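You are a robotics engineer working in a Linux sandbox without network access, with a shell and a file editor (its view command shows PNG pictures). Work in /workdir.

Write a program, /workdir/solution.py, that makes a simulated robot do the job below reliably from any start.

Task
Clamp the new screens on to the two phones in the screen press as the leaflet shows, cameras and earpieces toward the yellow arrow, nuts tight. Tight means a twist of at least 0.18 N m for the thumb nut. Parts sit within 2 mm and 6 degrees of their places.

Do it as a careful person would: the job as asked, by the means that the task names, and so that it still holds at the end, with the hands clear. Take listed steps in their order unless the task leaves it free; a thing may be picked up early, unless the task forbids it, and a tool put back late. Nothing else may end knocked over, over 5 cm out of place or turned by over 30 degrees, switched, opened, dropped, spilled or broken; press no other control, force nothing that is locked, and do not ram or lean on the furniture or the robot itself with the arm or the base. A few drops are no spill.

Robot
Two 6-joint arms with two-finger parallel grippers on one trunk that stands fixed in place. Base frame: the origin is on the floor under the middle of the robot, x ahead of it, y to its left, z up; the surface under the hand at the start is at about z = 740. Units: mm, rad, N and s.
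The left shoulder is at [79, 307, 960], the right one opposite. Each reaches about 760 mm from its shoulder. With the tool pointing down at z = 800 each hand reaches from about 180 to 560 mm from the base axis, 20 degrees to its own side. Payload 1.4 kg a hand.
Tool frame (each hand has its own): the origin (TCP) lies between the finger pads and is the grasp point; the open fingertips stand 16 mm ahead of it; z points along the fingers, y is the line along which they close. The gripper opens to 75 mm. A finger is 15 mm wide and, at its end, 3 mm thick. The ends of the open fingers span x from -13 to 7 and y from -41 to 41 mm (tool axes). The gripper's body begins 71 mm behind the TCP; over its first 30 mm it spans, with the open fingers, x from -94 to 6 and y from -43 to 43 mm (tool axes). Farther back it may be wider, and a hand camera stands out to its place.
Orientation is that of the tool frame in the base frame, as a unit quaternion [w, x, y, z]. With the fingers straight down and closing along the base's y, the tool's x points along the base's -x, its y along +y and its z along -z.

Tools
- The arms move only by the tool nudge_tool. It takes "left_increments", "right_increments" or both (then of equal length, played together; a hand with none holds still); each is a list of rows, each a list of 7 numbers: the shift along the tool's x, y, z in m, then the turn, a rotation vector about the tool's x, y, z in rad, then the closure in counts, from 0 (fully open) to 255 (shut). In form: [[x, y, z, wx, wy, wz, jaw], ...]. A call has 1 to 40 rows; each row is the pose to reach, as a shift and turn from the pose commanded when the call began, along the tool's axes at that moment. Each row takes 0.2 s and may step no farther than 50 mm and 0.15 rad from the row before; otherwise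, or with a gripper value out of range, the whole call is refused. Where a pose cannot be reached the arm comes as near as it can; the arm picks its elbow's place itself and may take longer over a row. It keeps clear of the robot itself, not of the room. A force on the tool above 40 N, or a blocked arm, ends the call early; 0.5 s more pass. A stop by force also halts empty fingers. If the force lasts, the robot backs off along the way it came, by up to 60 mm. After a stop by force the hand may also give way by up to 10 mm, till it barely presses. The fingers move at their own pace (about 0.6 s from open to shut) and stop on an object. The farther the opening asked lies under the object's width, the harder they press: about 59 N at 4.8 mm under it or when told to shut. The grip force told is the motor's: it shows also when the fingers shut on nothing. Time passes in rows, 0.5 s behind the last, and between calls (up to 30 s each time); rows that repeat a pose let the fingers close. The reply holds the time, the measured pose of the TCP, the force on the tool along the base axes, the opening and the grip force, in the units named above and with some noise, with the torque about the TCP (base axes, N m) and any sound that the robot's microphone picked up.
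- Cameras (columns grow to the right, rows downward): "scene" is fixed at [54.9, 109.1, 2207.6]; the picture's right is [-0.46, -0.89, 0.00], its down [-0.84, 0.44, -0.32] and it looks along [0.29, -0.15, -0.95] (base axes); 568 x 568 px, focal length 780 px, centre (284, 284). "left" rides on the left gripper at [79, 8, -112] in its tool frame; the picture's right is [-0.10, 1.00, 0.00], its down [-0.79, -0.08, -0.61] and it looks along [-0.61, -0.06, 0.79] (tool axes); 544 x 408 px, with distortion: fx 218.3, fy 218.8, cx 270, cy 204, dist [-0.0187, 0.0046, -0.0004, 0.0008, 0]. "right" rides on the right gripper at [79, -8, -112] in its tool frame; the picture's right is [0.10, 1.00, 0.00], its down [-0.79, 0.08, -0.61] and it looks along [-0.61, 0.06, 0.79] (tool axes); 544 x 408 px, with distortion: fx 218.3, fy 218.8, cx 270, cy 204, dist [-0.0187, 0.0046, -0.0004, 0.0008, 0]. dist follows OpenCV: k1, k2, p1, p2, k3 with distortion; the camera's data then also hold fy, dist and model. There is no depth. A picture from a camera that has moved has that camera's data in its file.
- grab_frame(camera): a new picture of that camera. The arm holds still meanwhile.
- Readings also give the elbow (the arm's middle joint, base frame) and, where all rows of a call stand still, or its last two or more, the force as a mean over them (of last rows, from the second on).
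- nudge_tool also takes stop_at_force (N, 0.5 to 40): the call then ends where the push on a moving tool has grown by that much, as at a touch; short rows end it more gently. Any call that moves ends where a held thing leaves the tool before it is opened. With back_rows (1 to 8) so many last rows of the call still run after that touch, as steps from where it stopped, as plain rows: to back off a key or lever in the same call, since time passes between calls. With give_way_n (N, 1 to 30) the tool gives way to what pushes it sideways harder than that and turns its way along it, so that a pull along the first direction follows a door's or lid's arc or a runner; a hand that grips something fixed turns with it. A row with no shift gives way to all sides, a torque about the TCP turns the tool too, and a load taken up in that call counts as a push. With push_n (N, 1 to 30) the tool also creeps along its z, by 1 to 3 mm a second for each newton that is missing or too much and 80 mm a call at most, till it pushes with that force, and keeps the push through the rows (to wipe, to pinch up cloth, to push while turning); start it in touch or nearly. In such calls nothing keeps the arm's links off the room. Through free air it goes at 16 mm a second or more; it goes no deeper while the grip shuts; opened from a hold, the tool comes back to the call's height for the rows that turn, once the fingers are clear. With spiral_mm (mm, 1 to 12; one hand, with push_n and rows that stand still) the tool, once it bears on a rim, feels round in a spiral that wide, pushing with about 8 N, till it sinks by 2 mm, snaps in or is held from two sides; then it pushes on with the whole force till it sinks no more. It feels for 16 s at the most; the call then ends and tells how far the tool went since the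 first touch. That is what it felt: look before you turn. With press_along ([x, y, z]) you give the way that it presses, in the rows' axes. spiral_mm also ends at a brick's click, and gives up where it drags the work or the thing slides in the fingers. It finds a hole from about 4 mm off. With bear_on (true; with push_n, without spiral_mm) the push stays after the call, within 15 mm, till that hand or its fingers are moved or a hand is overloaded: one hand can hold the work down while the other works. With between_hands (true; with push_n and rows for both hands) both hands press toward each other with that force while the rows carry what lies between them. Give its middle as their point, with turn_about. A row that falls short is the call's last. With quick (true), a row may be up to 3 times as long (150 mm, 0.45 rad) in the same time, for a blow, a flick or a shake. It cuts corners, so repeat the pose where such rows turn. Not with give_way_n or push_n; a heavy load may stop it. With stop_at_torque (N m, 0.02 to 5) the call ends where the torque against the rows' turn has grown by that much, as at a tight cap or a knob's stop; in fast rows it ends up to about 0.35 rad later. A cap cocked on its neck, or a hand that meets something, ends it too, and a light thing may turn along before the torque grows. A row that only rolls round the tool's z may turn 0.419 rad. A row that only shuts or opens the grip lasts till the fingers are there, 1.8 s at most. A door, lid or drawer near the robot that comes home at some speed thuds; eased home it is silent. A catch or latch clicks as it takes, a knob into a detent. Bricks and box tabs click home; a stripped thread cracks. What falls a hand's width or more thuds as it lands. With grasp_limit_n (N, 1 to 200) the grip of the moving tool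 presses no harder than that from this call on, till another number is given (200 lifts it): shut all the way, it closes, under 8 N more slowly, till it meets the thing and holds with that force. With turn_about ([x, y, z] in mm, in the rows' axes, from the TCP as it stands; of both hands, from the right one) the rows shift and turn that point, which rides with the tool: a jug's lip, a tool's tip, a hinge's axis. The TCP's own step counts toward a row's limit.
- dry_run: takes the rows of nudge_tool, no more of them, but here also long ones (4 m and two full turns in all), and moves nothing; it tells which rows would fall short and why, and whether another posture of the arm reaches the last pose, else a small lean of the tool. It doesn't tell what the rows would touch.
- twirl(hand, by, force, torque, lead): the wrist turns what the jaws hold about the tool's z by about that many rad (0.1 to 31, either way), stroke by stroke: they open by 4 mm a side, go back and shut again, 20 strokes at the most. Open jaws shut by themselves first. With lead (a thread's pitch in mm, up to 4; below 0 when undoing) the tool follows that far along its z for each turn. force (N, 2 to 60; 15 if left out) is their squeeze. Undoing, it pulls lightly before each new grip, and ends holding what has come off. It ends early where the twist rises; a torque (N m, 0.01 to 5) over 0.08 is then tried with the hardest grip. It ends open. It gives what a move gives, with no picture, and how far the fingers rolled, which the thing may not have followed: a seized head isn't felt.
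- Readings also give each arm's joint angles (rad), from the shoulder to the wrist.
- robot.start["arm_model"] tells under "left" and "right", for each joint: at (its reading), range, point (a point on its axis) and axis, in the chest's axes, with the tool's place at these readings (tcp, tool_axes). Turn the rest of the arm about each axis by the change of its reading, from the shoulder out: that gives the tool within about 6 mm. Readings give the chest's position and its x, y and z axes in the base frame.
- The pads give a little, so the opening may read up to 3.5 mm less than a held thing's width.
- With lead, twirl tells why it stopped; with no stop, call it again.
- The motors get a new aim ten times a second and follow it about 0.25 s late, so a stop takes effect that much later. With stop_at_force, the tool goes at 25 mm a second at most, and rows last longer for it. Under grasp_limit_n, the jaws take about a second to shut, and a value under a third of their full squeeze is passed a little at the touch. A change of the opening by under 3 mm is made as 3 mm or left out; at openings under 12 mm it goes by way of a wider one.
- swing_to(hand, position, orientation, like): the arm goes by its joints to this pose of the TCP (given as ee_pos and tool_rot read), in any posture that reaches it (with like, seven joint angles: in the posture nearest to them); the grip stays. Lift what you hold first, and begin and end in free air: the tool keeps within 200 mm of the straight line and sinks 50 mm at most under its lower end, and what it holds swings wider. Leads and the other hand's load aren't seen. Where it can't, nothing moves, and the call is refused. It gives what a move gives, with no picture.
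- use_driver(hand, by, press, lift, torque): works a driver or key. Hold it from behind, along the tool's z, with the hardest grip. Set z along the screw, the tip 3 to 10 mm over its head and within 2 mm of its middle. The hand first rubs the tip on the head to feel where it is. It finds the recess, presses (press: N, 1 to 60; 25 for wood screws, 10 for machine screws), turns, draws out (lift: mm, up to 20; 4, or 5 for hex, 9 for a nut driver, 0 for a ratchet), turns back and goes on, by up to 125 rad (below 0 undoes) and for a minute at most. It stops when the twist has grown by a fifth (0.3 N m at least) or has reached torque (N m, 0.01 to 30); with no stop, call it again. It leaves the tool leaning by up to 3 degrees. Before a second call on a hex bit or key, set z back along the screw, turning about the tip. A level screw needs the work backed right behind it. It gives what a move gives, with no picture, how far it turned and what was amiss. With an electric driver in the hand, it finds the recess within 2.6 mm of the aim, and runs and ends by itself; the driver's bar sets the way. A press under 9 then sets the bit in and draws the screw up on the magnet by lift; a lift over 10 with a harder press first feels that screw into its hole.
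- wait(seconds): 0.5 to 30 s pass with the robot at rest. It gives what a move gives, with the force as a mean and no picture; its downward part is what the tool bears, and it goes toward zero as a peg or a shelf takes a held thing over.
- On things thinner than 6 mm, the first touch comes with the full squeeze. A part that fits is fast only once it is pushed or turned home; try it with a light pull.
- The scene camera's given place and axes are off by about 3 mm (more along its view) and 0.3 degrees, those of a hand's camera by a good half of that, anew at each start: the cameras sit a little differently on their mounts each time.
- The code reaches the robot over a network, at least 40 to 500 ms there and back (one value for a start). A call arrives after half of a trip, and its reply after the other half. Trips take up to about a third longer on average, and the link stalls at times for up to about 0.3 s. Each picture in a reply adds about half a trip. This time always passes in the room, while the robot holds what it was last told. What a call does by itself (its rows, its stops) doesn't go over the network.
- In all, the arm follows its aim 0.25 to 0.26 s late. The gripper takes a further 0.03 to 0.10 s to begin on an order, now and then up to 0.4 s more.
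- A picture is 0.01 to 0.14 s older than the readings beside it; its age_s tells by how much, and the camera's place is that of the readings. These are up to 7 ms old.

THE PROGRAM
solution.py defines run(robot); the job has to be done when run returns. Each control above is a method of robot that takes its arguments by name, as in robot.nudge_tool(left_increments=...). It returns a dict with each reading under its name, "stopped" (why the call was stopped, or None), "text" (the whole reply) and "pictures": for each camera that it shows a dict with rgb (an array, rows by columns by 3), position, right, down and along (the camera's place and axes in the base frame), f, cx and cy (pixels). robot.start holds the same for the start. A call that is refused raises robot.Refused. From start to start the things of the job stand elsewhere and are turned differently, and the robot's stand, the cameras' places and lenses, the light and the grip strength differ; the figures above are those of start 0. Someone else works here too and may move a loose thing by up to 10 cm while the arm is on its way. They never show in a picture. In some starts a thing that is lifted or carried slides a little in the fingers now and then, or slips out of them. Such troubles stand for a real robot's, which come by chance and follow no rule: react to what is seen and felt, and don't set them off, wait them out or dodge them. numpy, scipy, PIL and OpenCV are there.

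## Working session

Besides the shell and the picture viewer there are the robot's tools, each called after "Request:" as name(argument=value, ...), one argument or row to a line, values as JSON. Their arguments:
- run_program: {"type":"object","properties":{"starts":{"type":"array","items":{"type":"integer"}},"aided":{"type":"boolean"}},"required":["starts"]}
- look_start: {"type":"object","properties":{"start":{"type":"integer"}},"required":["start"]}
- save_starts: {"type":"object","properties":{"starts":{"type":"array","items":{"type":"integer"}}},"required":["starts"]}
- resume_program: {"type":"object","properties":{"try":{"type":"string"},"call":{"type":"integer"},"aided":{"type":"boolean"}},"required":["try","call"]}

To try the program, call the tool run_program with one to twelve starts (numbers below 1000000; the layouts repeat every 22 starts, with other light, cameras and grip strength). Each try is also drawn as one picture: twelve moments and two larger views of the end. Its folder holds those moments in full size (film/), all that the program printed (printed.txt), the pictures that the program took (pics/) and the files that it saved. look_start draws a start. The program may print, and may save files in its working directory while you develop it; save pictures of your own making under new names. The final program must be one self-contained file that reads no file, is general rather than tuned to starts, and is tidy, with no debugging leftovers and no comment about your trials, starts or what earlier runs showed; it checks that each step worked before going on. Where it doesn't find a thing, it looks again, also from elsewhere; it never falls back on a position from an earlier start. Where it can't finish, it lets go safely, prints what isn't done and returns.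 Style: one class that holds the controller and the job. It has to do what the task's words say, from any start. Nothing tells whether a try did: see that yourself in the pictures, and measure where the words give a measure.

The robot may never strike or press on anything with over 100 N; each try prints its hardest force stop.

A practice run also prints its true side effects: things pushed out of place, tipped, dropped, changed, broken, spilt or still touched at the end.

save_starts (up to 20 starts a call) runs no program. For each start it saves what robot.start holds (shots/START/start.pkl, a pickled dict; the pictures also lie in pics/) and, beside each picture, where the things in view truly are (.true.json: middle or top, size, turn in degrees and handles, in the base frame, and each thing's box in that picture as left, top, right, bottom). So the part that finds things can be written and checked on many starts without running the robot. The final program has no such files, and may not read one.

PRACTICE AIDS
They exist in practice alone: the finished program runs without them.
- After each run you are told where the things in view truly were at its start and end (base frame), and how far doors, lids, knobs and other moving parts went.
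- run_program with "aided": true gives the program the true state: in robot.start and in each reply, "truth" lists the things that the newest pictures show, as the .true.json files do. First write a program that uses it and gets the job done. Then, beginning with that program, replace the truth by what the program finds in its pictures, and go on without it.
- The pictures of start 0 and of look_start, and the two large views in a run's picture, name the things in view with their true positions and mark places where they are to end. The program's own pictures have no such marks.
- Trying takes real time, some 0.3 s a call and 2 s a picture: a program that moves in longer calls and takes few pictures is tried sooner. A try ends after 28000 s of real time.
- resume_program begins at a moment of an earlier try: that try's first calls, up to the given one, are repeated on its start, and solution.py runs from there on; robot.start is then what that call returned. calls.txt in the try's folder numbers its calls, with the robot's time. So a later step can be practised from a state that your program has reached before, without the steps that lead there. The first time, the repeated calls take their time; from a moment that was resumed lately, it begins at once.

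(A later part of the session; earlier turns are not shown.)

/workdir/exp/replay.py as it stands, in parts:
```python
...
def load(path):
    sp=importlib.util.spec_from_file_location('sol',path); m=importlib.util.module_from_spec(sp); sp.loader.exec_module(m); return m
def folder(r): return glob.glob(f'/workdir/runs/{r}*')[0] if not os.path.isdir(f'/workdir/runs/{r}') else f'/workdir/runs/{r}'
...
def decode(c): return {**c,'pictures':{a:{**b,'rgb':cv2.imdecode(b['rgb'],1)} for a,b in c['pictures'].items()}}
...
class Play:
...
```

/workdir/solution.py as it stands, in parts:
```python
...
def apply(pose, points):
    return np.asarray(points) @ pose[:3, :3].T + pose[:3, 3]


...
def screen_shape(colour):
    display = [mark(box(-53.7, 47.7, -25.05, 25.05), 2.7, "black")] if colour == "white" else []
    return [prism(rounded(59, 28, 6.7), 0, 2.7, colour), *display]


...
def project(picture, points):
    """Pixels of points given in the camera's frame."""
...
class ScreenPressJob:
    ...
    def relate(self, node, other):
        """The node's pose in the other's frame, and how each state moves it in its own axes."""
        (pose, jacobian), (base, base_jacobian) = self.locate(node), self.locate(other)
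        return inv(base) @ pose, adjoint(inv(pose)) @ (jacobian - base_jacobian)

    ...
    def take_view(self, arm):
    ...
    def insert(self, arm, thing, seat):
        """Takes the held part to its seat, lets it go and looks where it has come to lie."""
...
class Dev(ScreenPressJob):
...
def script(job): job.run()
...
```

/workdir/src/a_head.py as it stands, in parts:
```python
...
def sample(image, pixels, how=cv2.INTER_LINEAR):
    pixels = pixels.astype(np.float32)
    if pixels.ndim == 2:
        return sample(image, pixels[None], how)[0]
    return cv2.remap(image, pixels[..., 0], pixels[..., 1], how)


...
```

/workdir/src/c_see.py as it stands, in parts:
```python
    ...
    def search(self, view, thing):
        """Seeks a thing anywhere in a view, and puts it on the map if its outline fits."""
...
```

View /workdir/v/b.png

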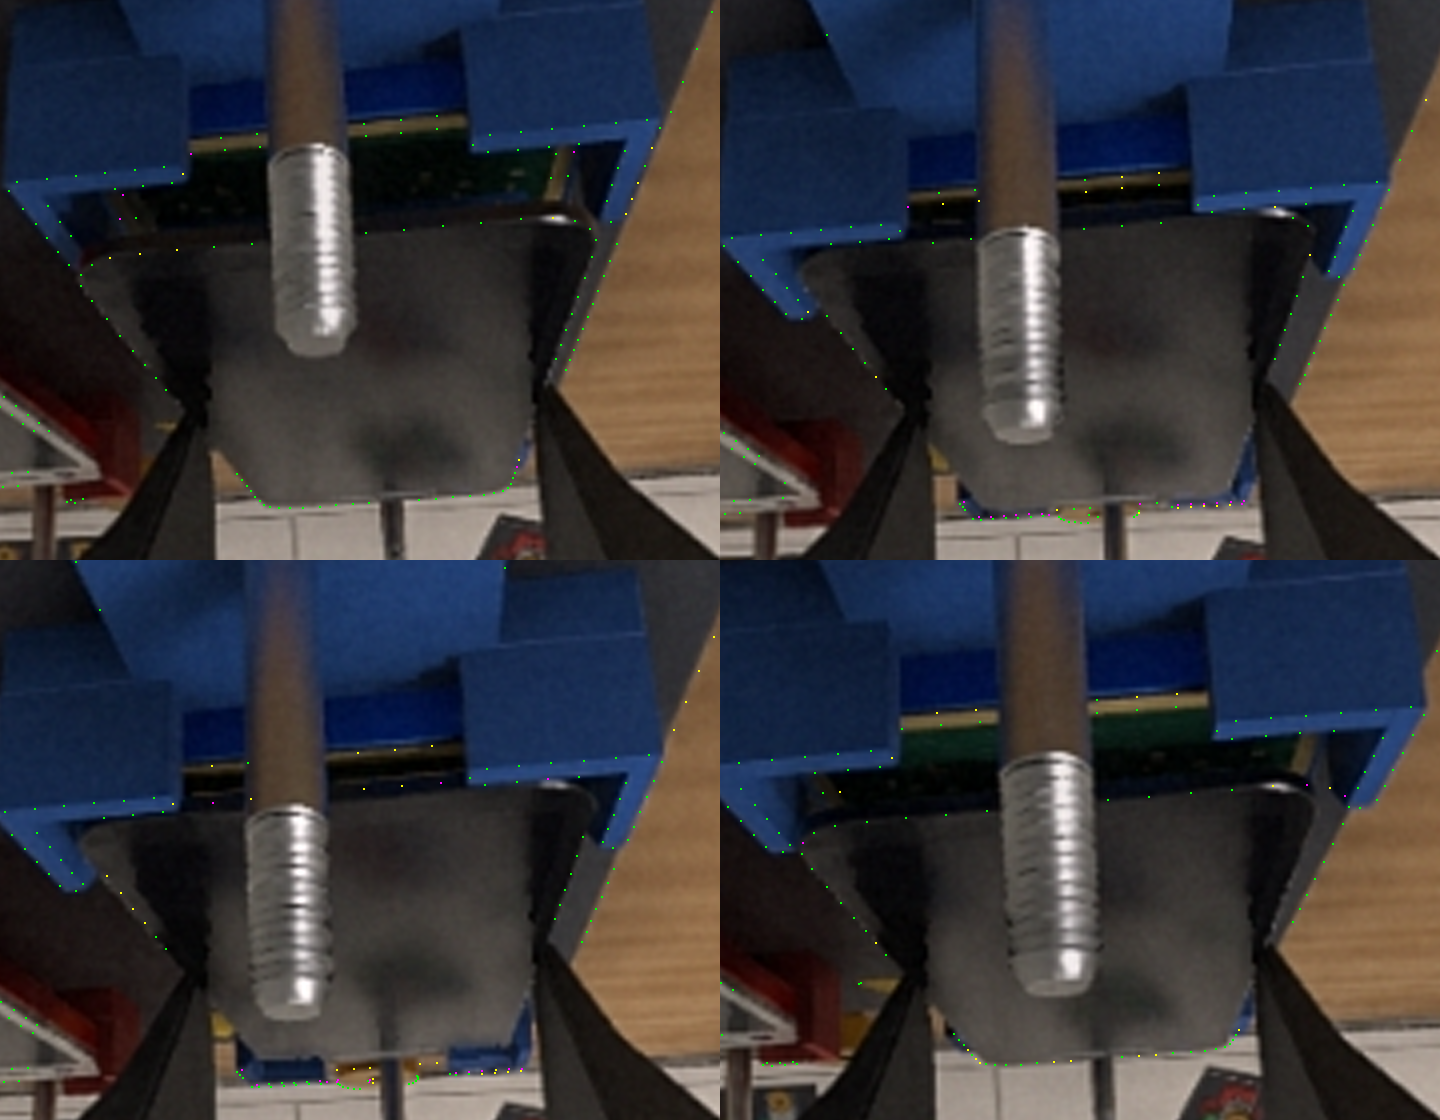

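View /workdir/v/a.png

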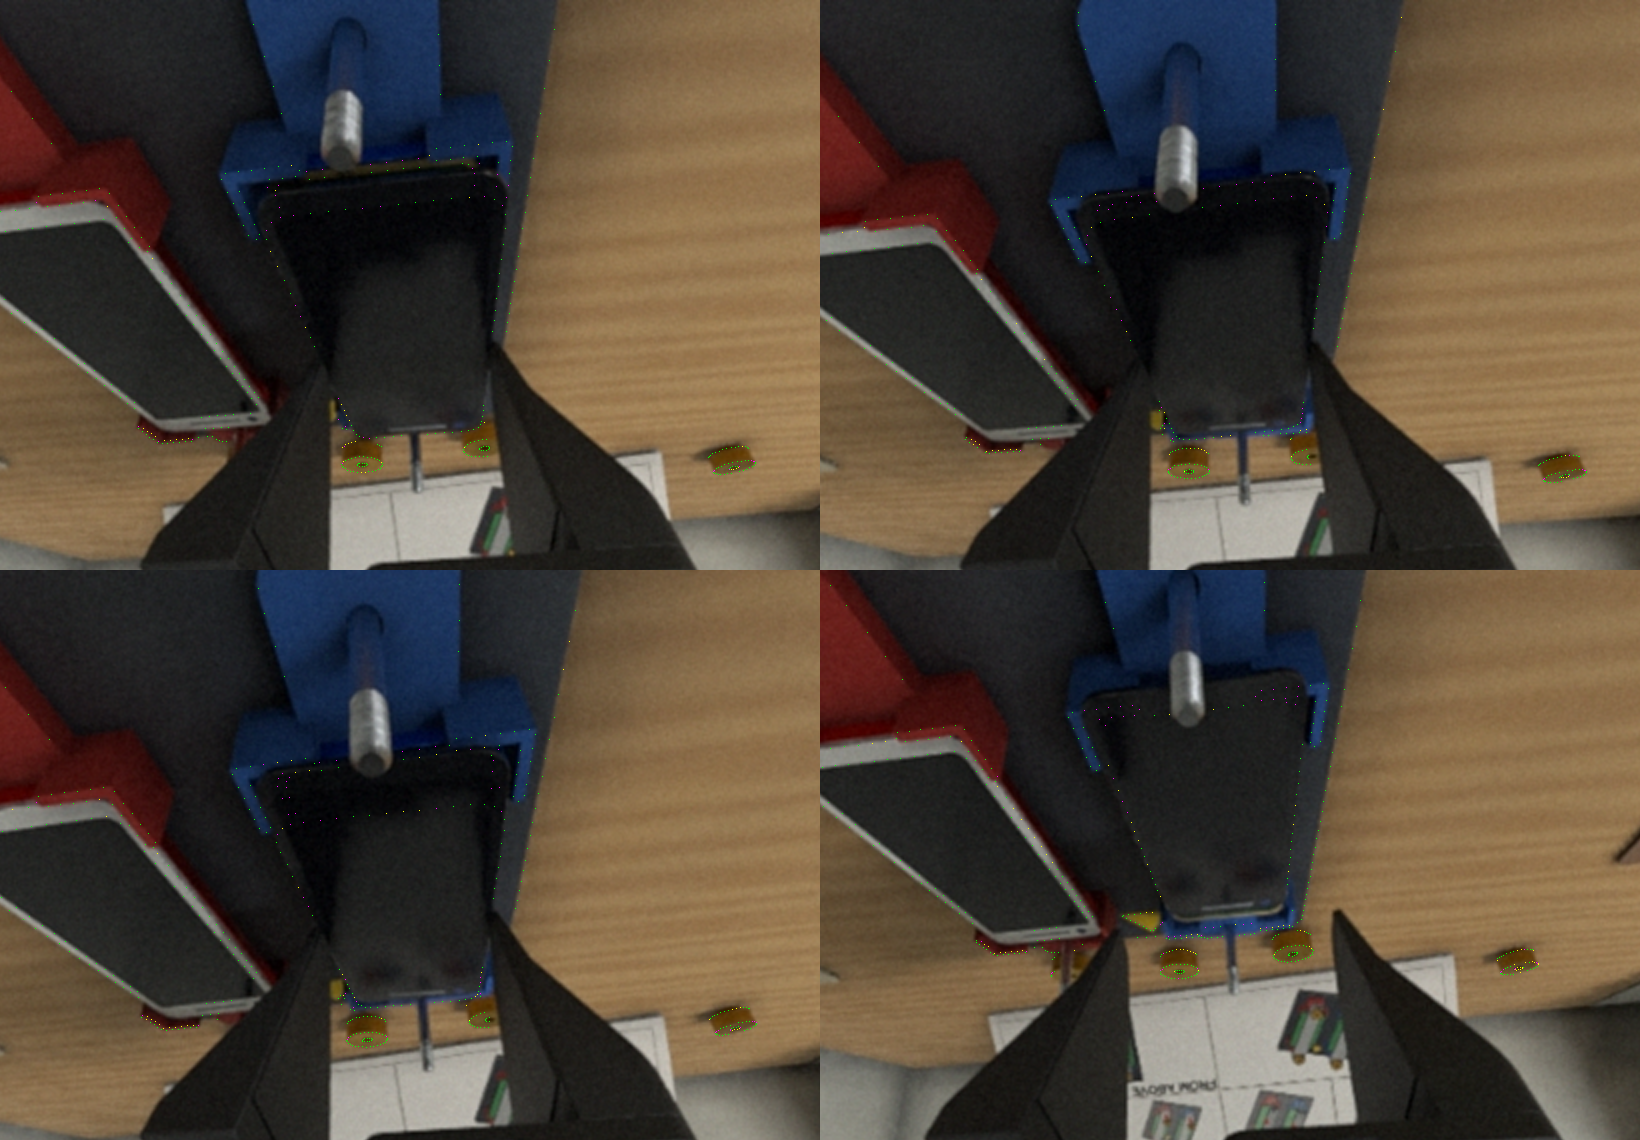

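```bash
cd /workdir && cat > exp/s1.py <<'E'
import re,glob,sys,numpy as np
np.set_printoptions(precision=1,suppress=True)
for d in sorted(sum((glob.glob(f'/workdir/runs/{r}*') for r in sys.argv[1:]),[])):
    name=None;prev=None;k=0;out=[]
    for l in open(d+'/dev.txt'):
        w=l.split()
        if len(w)<2: continue
        if w[1]=='PICK': name=' '.join(w[2:4]).replace(' right','').replace(' left',''); lean=w[w.index('lean')+1]; prev=None;k=0
        elif w[1]=='see' and l.strip().endswith(']') and name:
            p=np.array(l[l.rindex('[')+1:l.rindex(']')].split(),float);k+=1
            from scipy.spatial.transform import Rotation as R
            r=R.from_rotvec(p[3:],degrees=True)
            if prev is not None:
                dp=p[:3]-prev[0]; dr=(r*prev[1].inv()).as_rotvec(degrees=True)
                if name!='black screen' and (np.abs(dp).max()>1.2 or np.abs(dr[:2]).max()>2.5): out.append(f'{w[0]}{name}/{lean}#{k} {np.r_[dp,dr]}'.replace('  ',' '))
            prev=(p[:3],r)
    print(d[-11:],*out[:5],len(out))
E
python3 exp/s1.py 027 031 | cut -c1-330
```

```text
027_start23 [43]blue mould/5#7 [-1.1 0.  0.5 0. -5.5 -0.1] [45]blue mould/5#8 [ 1.  0. -0.3 0.1 4.5 0. ] 2
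027_start27 [144]white screen/5#2 [ 0.1 -0.1 2.7 0.  0.3 -0.3] 1
027_start28 [107]blue phone/30#2 [-0.5 0.1 3.4 -0.2 -0.3 -0.2] 1
027_start29 0
027_start30 [278]bar/5#2 [ 0.1 -0.1 4.3 0.3 0.5 -0.1] [452]nut/48#2 [-2.6 0.4 0.4 -0.7 -7. -0.1] 2
027_start34 [118]blue phone/5#2 [ 0.3 0.  3.2 -0.1 0.9 -0.1] 1
027_start36 0
027_start38 0
027_start42 0
027_start43 [84]red phone/5#2 [ 0.3 0.  3.5 0.  0.6 -0.1] 1
031_start45 0
031_start46 [214]pad/5#7 [-0.6 0.1 -0.2 -0.2 -2.6 0. ] [317]bar/5#10 [-0.3 0. -0.3 0.2 -2.7 -0.2] [319]bar/5#11 [-0.5 -0.1 0.1 0.3 -2.6 -0.2] [389]bar/5#46 [-1.3 -0.2 0.1 0.6 -0.4 -0.1] [661]bar/-5#12 [-0.6 0. -0.1 0. -3.1 -0.3] 9
031_start49 [97]blue phone/40#4 [-1.6 0.1 -3.3 0.1 0.6 0.3] [99]blue phone/40#5 [ 0.4 0.5 1.3 0.3 -1.5 0.9] [105]blue phone/40#8 [ 0.1 -0.6 1.5 -0.2 -2.1 -1.2] [226]pad/15#4 [ 0.  0.  4.2 -0.1 0.3 -0.3] [294]bar/5#5 [-0.5 0. -0.3 0.1 -2.7 -0.1] 5
031_start52 0
031_start54 0
031_start56 0
031_start58 0
031_start61 0
031_start64 0
031_start65 [444]nut/54#3 [ 1.7 -0.5 -1.  0.2 -0.1 0. ] 1
```

```bash
cd /workdir && cat > exp/s2.py <<'E'
import re,glob,sys,numpy as np
for d in sorted(sum((glob.glob(f'/workdir/runs/{r}*') for r in sys.argv[1:]),[])):
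    name=None;o=''
    for l in open(d+'/dev.txt'):
        w=l.split()
        if len(w)<2: continue
        if w[1]=='PICK':
            name=' '.join(w[2:4])
            if name=='black screen': o+=f'\n   {w[0]}{w[4][0]}{w[6]}:'
        elif name=='black screen':
            if w[1]=='see':
                m=re.search(r'blascr:(\d\.\d+)/(\d+)(M?)',l); o+=' '+(f'{float(m[1])*100:.0f}{m[3]}' if m else '-')
            elif w[1]=='jaws': o+=' |'
    print(d[-11:],'\n'.join(x[:110] for x in o.strip().split('\n')))
E
python3 exp/s2.py 027 031; cat exp/replay.py
```

```text
027_start23 [137]r25: 78 96 94 | 96 89 82 84M | 96
027_start27 [155]l40: 100 94 89 | 94 98 98 88M 96 100 92 84 70 86 | 97
027_start28 [163]l15: 94 85 79 | 84 96 100 |
   [180]r30: 92 91 92 86 94 | 89 100 91 94 94 88 | 78
   [207]r5: 69 82M 82 77 | 76 54 59 72M 71M 74M 63 63 79M 81M 68M 96M 67M 97M 91M 94M 100 - 95M 100 98 100 100
   [271]r5: 76 77 | 79 89 87 87 | 65
   [286]r-5: 69 73M 68 85 | 78 84 80 76 | 75
027_start29 [376]l15: 92 70 80 | 81 83M 91 75 81 85 85 83 | 80
027_start30 [175]l40: 94 97 99 96 | 98 98 89 91 | 92
027_start34 [143]l30: 87 99 | 98 90 90 82 90 90 | 94
027_start36 [168]l35: 91 99 | 94 94 94 62 77 78 | 95
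027_start38 [113]l5: 99 96 97 | 98 58 71 77 73 | 72
027_start42 [157]l10: 97 94 90 | 98 92 82 74 81 | 66
027_start43 [139]l35: 88 96 97 96 | 100 91 87 83 95 | 97
031_start45 [131]r25: 79 99 97 99 94 97 98 97 | 97 97 86M 70M 75M 74M 87 62 67 64M | 68
   [171]r5: 84M 79 86 80 83 83 80 | 73 60M 56M 58 65M 49M 65M 68 74M 61M 65M 60M 52 55 53 52 61 63 66 59 63 59
   [303]r0: 90 89 88 86 92 88 88 89 82 88 | 96 65 78 80 70 | 84
031_start46 [144]l25: 87 87 | 87 79 80M 76M 66M 71M 73M 83M 79 65 71 | 64
031_start49 [143]l40: 96 89 | 96 98 96 91M 79 81 89M 95 70M 79M 86 90 94 88M | 92
031_start52 [143]l40: 96 92 | 86 97 89 74M 70M 64M 85M 84M 81M 94M 97 95 100M 94M 100 100 100 95M 97M 100 100 100M 100 100
   [400]l30: 83 77 74 79 76 79 81 79 75 79 | 84 78 76 55 64 58 68 61M - 84M 72 73 79 - 69 75 78M 73M 70M 58 63
   [482]l40: 89 86 89 | 88 97 95 79 68M 75 66 73M 96M 60M 82M 85M 88 92M 82M 82M 88M 91 85M 89M 97M 96 88M 98M
031_start54 [133]l40: 98 89 95 | 97 100 98 82M 71 80 - 74M 86M 88 86 91 90M 83M 81M 84M 71M 83M 82M 70M 68M 77M 83M 84M 78
031_start56 
031_start58 [164]l35: 92 98 93 | 96 80 89 80 82 | 96
031_start61 [145]l30: 94 97 100 99 | 100 90 84 80 - 82M 78 84 75M 68M 91 87M | 94
031_start64 [120]l5: 96 99 99 | 98 86 72 93 | 68
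031_start65 [143]l35: 94 97 96 99 | 92 85 86 74 95 | 97
"""usage: replay.py RUN [call numbers to draw]; replays the log through the program kept in the run folder (or the current one with --cur)."""
import sys,pickle,glob,importlib.util,os
import numpy as np, cv2
def load(path):
    sp=importlib.util.spec_from_file_location('sol',path); m=importlib.util.module_from_spec(sp); sp.loader.exec_module(m); return m
def folder(r): return glob.glob(f'/workdir/runs/{r}*')[0] if not os.path.isdir(f'/workdir/runs/{r}') else f'/workdir/runs/{r}'
def logof(r): return pickle.load(open(folder(r)+'/log.pkl','rb'))
def decode(c): return {**c,'pictures':{a:{**b,'rgb':cv2.imdecode(b['rgb'],1)} for a,b in c['pictures'].items()}}
class End(BaseException): pass
class Play:
    class Refused(Exception): pass
    def __init__(s,r,stop=10**9): s.start,s.all=logof(r); s.log=[]; s.stop=stop
    def __getattr__(s,n):
        def f(**k):
            if len(s.log)>=min(len(s.all),s.stop): raise End
            m,_,c=s.all[len(s.log)]
            if m!=n: print('diverged at',len(s.log),m,n); raise End
            s.log.append(0)
            if isinstance(c,str): raise s.Refused(c)
            return decode(c)
        return f
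def overlay(m,job,view,sc=2):
    im=cv2.resize(np.ascontiguousarray(view.picture['rgb']),None,fx=sc,fy=sc,interpolation=cv2.INTER_CUBIC); dr=job.draw_labels(view)
    for t in job.things:
        if not t.found: continue
        e,_=job.visible_edges(view,t,dr)
        if len(e.points)==0: continue
        M=job.relate(t,view.arm.camera)[0]; uv,_=job.trace(view,M,e.points,e.along); f,o,g=job.match_edges(view,e,M,1.5)
        for a,b,gg in zip(uv,f,g):
            x,y=np.round((a+.5)*sc-.5).astype(int); im[y:y+1+(sc>2),x:x+1+(sc>2)]=(0,255,0) if gg and np.linalg.norm(a-b)<.6 else (255,255,0) if gg else (255,0,255)
    return im
if __name__=='__main__':
    args=[a for a in sys.argv[2:] if not a.startswith('--')]; want=list(map(int,args)); zoom='--zoom' in sys.argv; ims=[]
    if '--raw' in sys.argv:
        _,L=logof(sys.argv[1])
        for k in want:
            while not L[k-1][0]=='grab_frame': k-=1
            sc=4 if zoom else 2; ims.append(cv2.resize(list(decode(L[k-1][2])['pictures'].values())[0]['rgb'],None,fx=sc,fy=sc,interpolation=cv2.INTER_CUBIC))
    else:
        m=load('/workdir/solution.py'); rb=Play(sys.argv[1],max(want) if want else 10**9)
        class J(m.Dev):
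            def track(s,view,*a,**k):
                super().track(view,*a,**k)
                if len(rb.log) in want: ims.append(overlay(m,s,view,4 if zoom else 2))
        job=m.restore(J,rb) if m.STATE else J(rb)
        try: m.script(job)
        except (End,RuntimeError) as e: print('end',repr(e))
        open('/workdir/v/replay.txt','w').write('\n'.join(job.lines)+'\n')
    if ims:
        ims=[im[420:980,720:1440] if zoom else im[:570,130:950] for im in ims]
        if len(ims)>1: ims+=[ims[0]*0]*(len(ims)%2); ims=[np.hstack(ims[i:i+2]) for i in range(0,len(ims),2)]
        cv2.imwrite('/workdir/v/a.png',np.vstack(ims)[...,::-1])
```

```bash
cd /workdir && mkdir -p /tmp/ds && cat > exp/ds.py <<'E'
"""ds.py RUN: states before and after each look at a screen"""
import sys; sys.path.insert(0,'/workdir/exp')
from replay import *
import io,contextlib
run=sys.argv[1]; m=load(folder(run)+'/solution.py'); m.checkpoint=lambda j:None; rb=Play(run,int(sys.argv[2]) if len(sys.argv)>2 else 420); out=[]
def state(s):
    d={k:v for k,v in vars(s).items() if k not in('robot','view')}; d['reply']={k:v for k,v in s.reply.items() if k!='pictures'}; return pickle.dumps(d)
class J(m.Dev):
    def track(s,view,first=()):
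        use=any(t.kind=='screen' for t in first)
        if use: a=state(s)
        super().track(view,first)
        if use: out.append(dict(k=len(rb.log),arm=view.arm.name,first=[t.number for t in first],before=a,after=state(s),pic=rb.all[len(rb.log)-1][2]))
        if all(t.done for t in s.screens): raise End
job=J(rb)
try:
    with contextlib.redirect_stdout(io.StringIO()): m.script(job)
except End: pass
pickle.dump(out,open(f'/tmp/ds/{run[-2:]}.pkl','wb')); print(run,len(out))
E
ls runs | grep -E "^(027|031)" | grep -v 56 | OMP_NUM_THREADS=1 xargs -P2 -n1 python3 exp/ds.py | tr '\n' ';'; du -sh /tmp/ds
```

```text
027_start27 24;027_start23 18;027_start29 22;027_start28 80;027_start30 19;027_start34 17;027_start36 18;027_start38 23;027_start42 26;027_start43 20;031_start46 23;031_start49 27;031_start45 105;031_start54 152;031_start52 150;031_start58 18;031_start61 27;031_start64 19;031_start65 21;780M	/tmp/ds
```

```bash
cd /workdir && cat > exp/dv.py <<'E'
import sys; sys.path.insert(0,'/workdir/exp')
from replay import *
m=load('/workdir/solution.py'); D=m.DEG
_c={}
def items(s):
    if s not in _c: _c.clear(); _c[s]=pickle.load(open(f'/tmp/ds/{s}.pkl','rb'))
    return _c[s]
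def get(s,k,which='after'):
    it=k if isinstance(k,dict) else [i for i in items(s) if i['k']==k][0]
    job=m.Dev.__new__(m.Dev); vars(job).update(pickle.loads(it[which])); pic=decode(it['pic'])
    job.robot=m.SimpleNamespace(log=[],grab_frame=lambda **k:pic)
    for n in job.nodes: vars(n).setdefault('kind',None)
    for t in job.screens: t.pieces=m.screen_shape(t.name.split()[0])
    arm=[a for a in job.arms if a.name==it['arm']][0]; nj=job.note_joints; job.note_joints=lambda *a:None; view=job.take_view(arm); del job.note_joints
    first=[job.nodes[n] for n in it['first']]
    return job,view,[t for t in first if t.kind=='screen'][0],first
def crop(job,view,t,sc=4,size=(150,110),gamma=.6,draw=True):
    M=job.relate(t,view.arm.camera)[0]; P=t.pieces[0].points; uv=m.project(view.picture,m.apply(M,P))
    im=(255*(view.picture['rgb']/255.)**gamma).astype(np.uint8); im=cv2.resize(im,None,fx=sc,fy=sc,interpolation=cv2.INTER_CUBIC)
    if draw:
        for col,Q in(((0,255,0),uv),((255,0,255),m.project(view.picture,m.apply(M,P*(1,1,0))))):
            for x,y in np.round((Q+.5)*sc-.5).astype(int): im[y:y+2,x:x+2]=col
    c=((uv.min(0)+uv.max(0))/2*sc).astype(int); w,h=np.array(size)*sc//2
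    return np.pad(im,((h,h),(w,w),(0,0)))[c[1]:c[1]+2*h,c[0]:c[0]+2*w]
def sheet(ims,n=3):
    ims=ims+[ims[0]*0]*(-len(ims)%n); cv2.imwrite('/workdir/v/a.png',np.vstack([np.hstack(ims[i:i+n]) for i in range(0,len(ims),n)])[...,::-1])
E
cat > /tmp/z.py <<'E'
from dv import *
sheet([crop(*get(s,k)[:3],size=(130,140)) for s,k in((46,147),(46,151),(45,148),(45,151),(38,122),(38,125))])
E
python3 - <<'E'
import pickle
for s in (45,38): print([(i['k']) for i in pickle.load(open(f'/tmp/ds/{s}.pkl','rb'))][:36])
E
```

```text
[115, 117, 119, 122, 124, 126, 128, 131, 133, 135, 137, 139, 141, 143, 145, 147, 149, 152, 154, 156, 158, 160, 162, 164, 166, 168, 171, 173, 175, 177, 179, 181, 183, 185, 187, 189]
[116, 118, 120, 122, 125, 127, 129, 131, 134, 137, 139, 141, 143, 145, 147, 150, 152, 154, 156, 158, 160, 162, 165]
```

```bash
cd /workdir && cat > /tmp/z.py <<'E'
from dv import *
sheet([crop(*get(s,k)[:3],size=(130,150)) for s,k in((46,147),(46,151),(45,152),(45,156),(38,122),(38,125))])
E
PYTHONPATH=exp python3 /tmp/z.py
```

```text
Traceback (most recent call last):
  File "/tmp/z.py", line 1, in <module>
    from dv import *
  File "/workdir/exp/dv.py", line 2, in <module>
    from replay import *
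  File "/workdir/exp/replay.py", line 3, in <module>
    import numpy as np, cv2
ModuleNotFoundError: No module named 'cv2'
```

View /workdir/v/a.png

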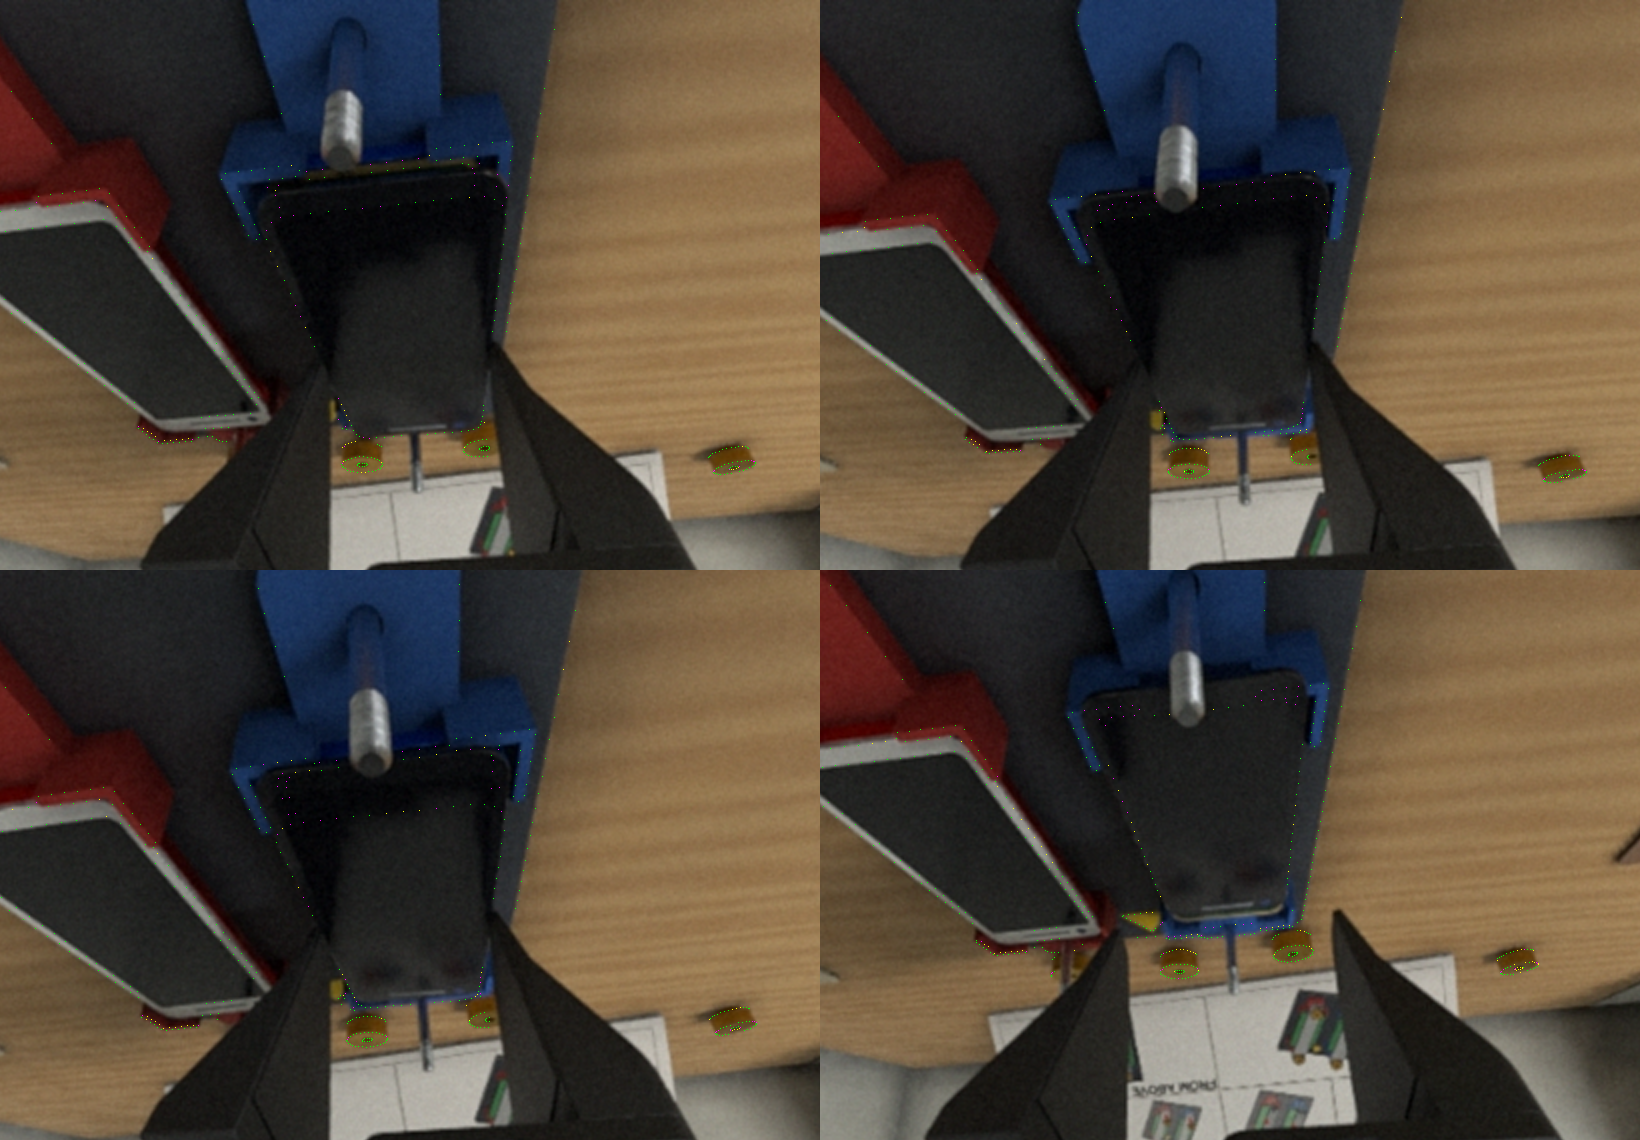

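```bash
cd /workdir && cp /tmp/z.py exp/z.py && python3 exp/z.py && echo ok
```

```text
ok
```

View /workdir/v/a.png

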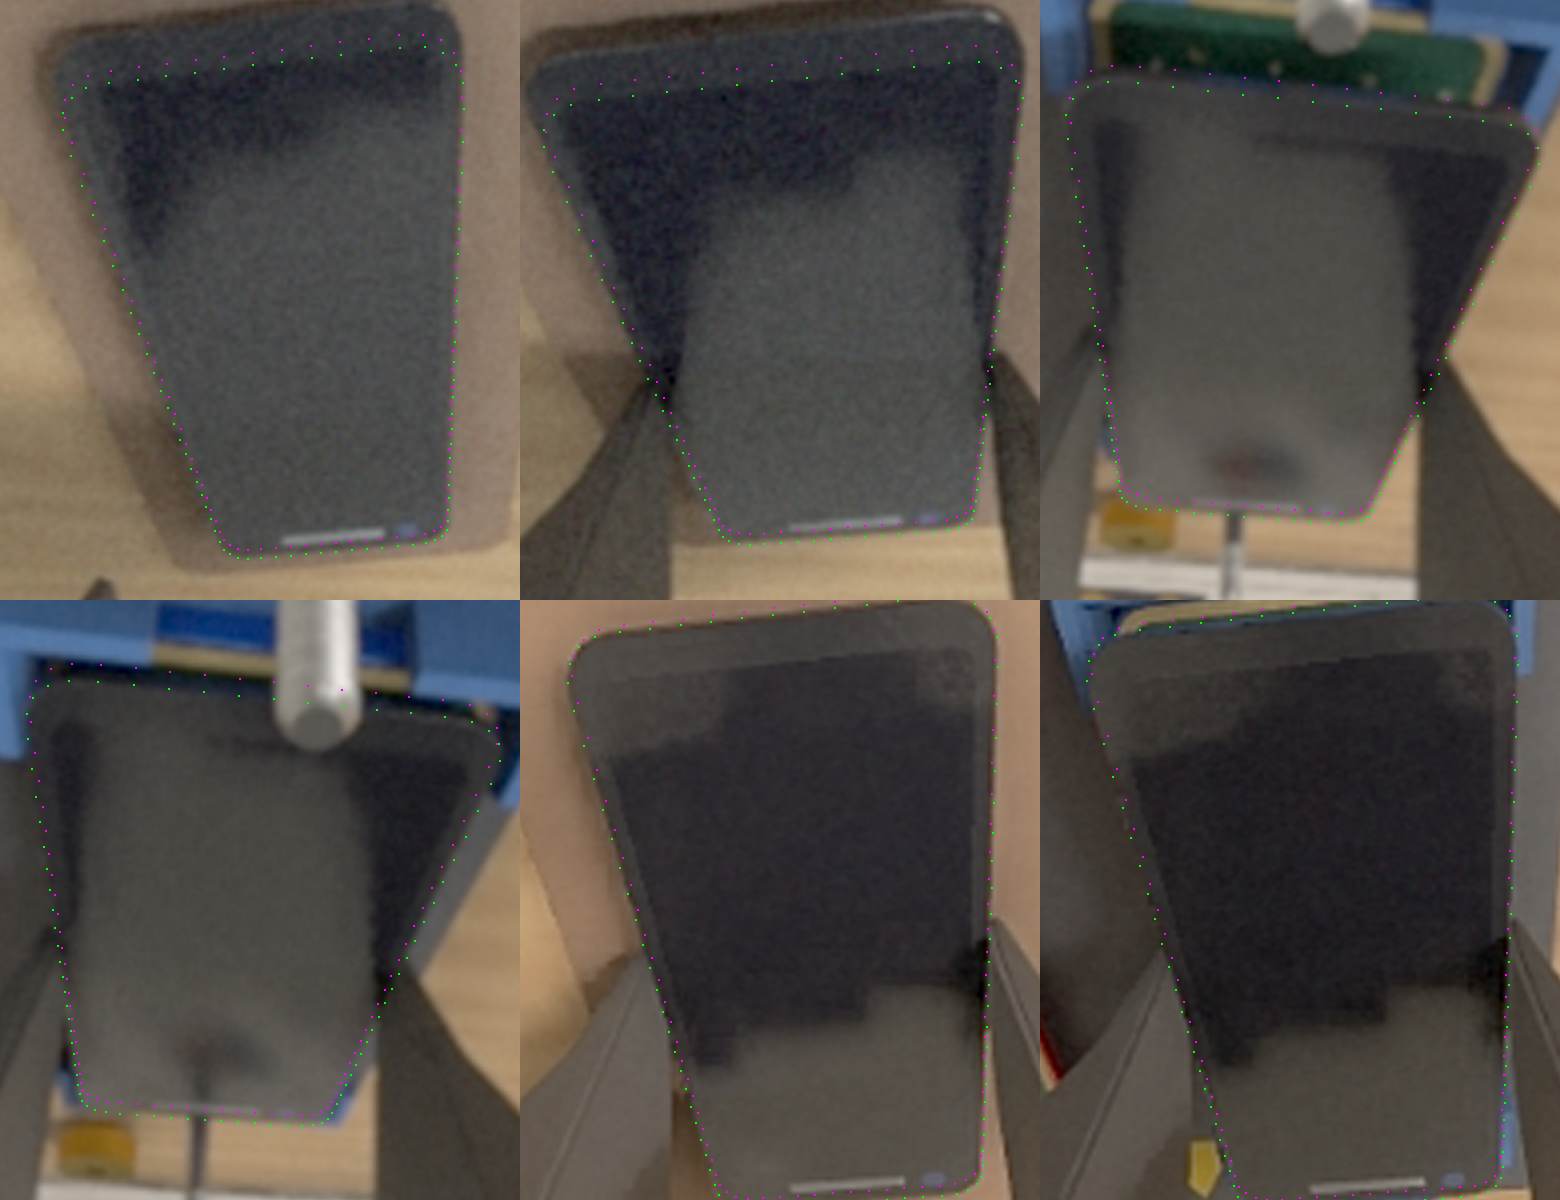

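```bash
cd /workdir && cat > exp/z1.py <<'E'
# offsets of the near wall's lower edge and of the crease, from the white screen (whose display pins the pose)
from dv import *
for s in (23,27,29,30,34,36,38,42,43,49,58,61,64,65):
    o=[]
    for it in items(s):
        job,view,t,_=get(s,it)
        if t.name!='white screen' or t is not view.arm.held: continue
        M=job.relate(t,view.arm.camera)[0]; end=np.sign(m.inv(M)[0,3]); y=np.r_[-20:-8,8:20]
        top=m.project(view.picture,m.apply(M,np.c_[0*y+59*end,y,0*y+2.7])); low=m.project(view.picture,m.apply(M,np.c_[0*y+59*end,y,0*y]))
        w=np.linalg.norm(low-top,axis=1).mean()
        if w<1.5: continue
        u=(low-top)/w; st=np.arange(-2,w+2.1,.5)
        prof=m.sample(view.light,top[:,None]+st[:,None]*u[:,None],cv2.INTER_CUBIC).mean(0)
        o.append(f'{s} w{w:.1f} '+' '.join(f'{v:.0f}' for v in np.linalg.norm(np.diff(prof,axis=0),axis=1)*200))
    if o: print(o[min(1,len(o)-1)])
    if s in(27,30,36,43,49,58,65):
        for it in items(s):
            job,view,t,_=get(s,it)
            if t.name=='black screen' and t is view.arm.held and len(it['first'])>1:
                M=job.relate(t,view.arm.camera)[0]; end=np.sign(m.inv(M)[0,3]); y=np.r_[-20:-8,8:20]
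                top=m.project(view.picture,m.apply(M,np.c_[0*y+59*end,y,0*y+2.7])); low=m.project(view.picture,m.apply(M,np.c_[0*y+59*end,y,0*y]))
                w=np.linalg.norm(low-top,axis=1).mean();u=(low-top)/w; st=np.arange(-2,w+2.1,.5)
                prof=m.sample(view.light,top[:,None]+st[:,None]*u[:,None],cv2.INTER_CUBIC).mean(0)
                print(f'   black w{w:.1f} '+' '.join(f'{v:.0f}' for v in np.linalg.norm(np.diff(prof,axis=0),axis=1)*2000)); break
E
python3 exp/z1.py
```

```text
23 w1.7 1 1 6 15 27 36 39 35 24 12 1
27 w1.5 2 1 8 19 31 37 33 22 10 4 3
   black w6.2 0 0 1 1 3 4 4 3 1 0 0 1 3 5 8 10 9 6 4 3
29 w1.7 1 2 1 10 24 39 45 39 25 12 5
30 w1.7 2 3 1 8 26 39 44 34 19 6 0
   black w6.0 1 1 1 2 6 7 4 1 0 1 2 3 5 8 9 7 5 4 2 2
34 w1.7 2 1 7 19 33 43 45 39 26 14 5
36 w1.7 1 3 5 1 16 37 50 41 20 2 5
   black w5.6 1 1 1 2 3 4 3 1 1 2 7 13 14 8 6 4 2 1 1
38 w2.4 2 4 6 4 23 34 32 26 22 12 4 0
42 w1.8 1 1 2 7 13 20 23 21 12 4 1
43 w3.6 1 5 9 6 39 54 29 2 3 29 34 15 0 2 1
   black w5.3 0 1 3 1 8 10 6 0 1 1 4 9 11 7 4 4 4 2
49 w1.8 2 1 2 11 24 33 37 31 20 10 3
   black w6.2 0 0 1 2 5 5 2 0 0 0 2 4 7 10 14 11 7 4 2 4
58 w1.8 1 2 1 8 19 29 35 33 22 10 3
   black w5.2 0 1 2 2 3 2 1 1 4 6 8 8 7 6 4 2 2 2
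61 w2.4 2 3 3 16 34 44 42 39 36 21 7 1
64 w1.7 1 5 5 9 35 54 51 33 10 4 7
65 w3.4 1 4 5 7 39 54 34 6 15 31 29 11 1 1 1
   black w5.6 0 1 1 1 2 5 6 3 1 0 2 6 11 10 6 5 4 3 2
```

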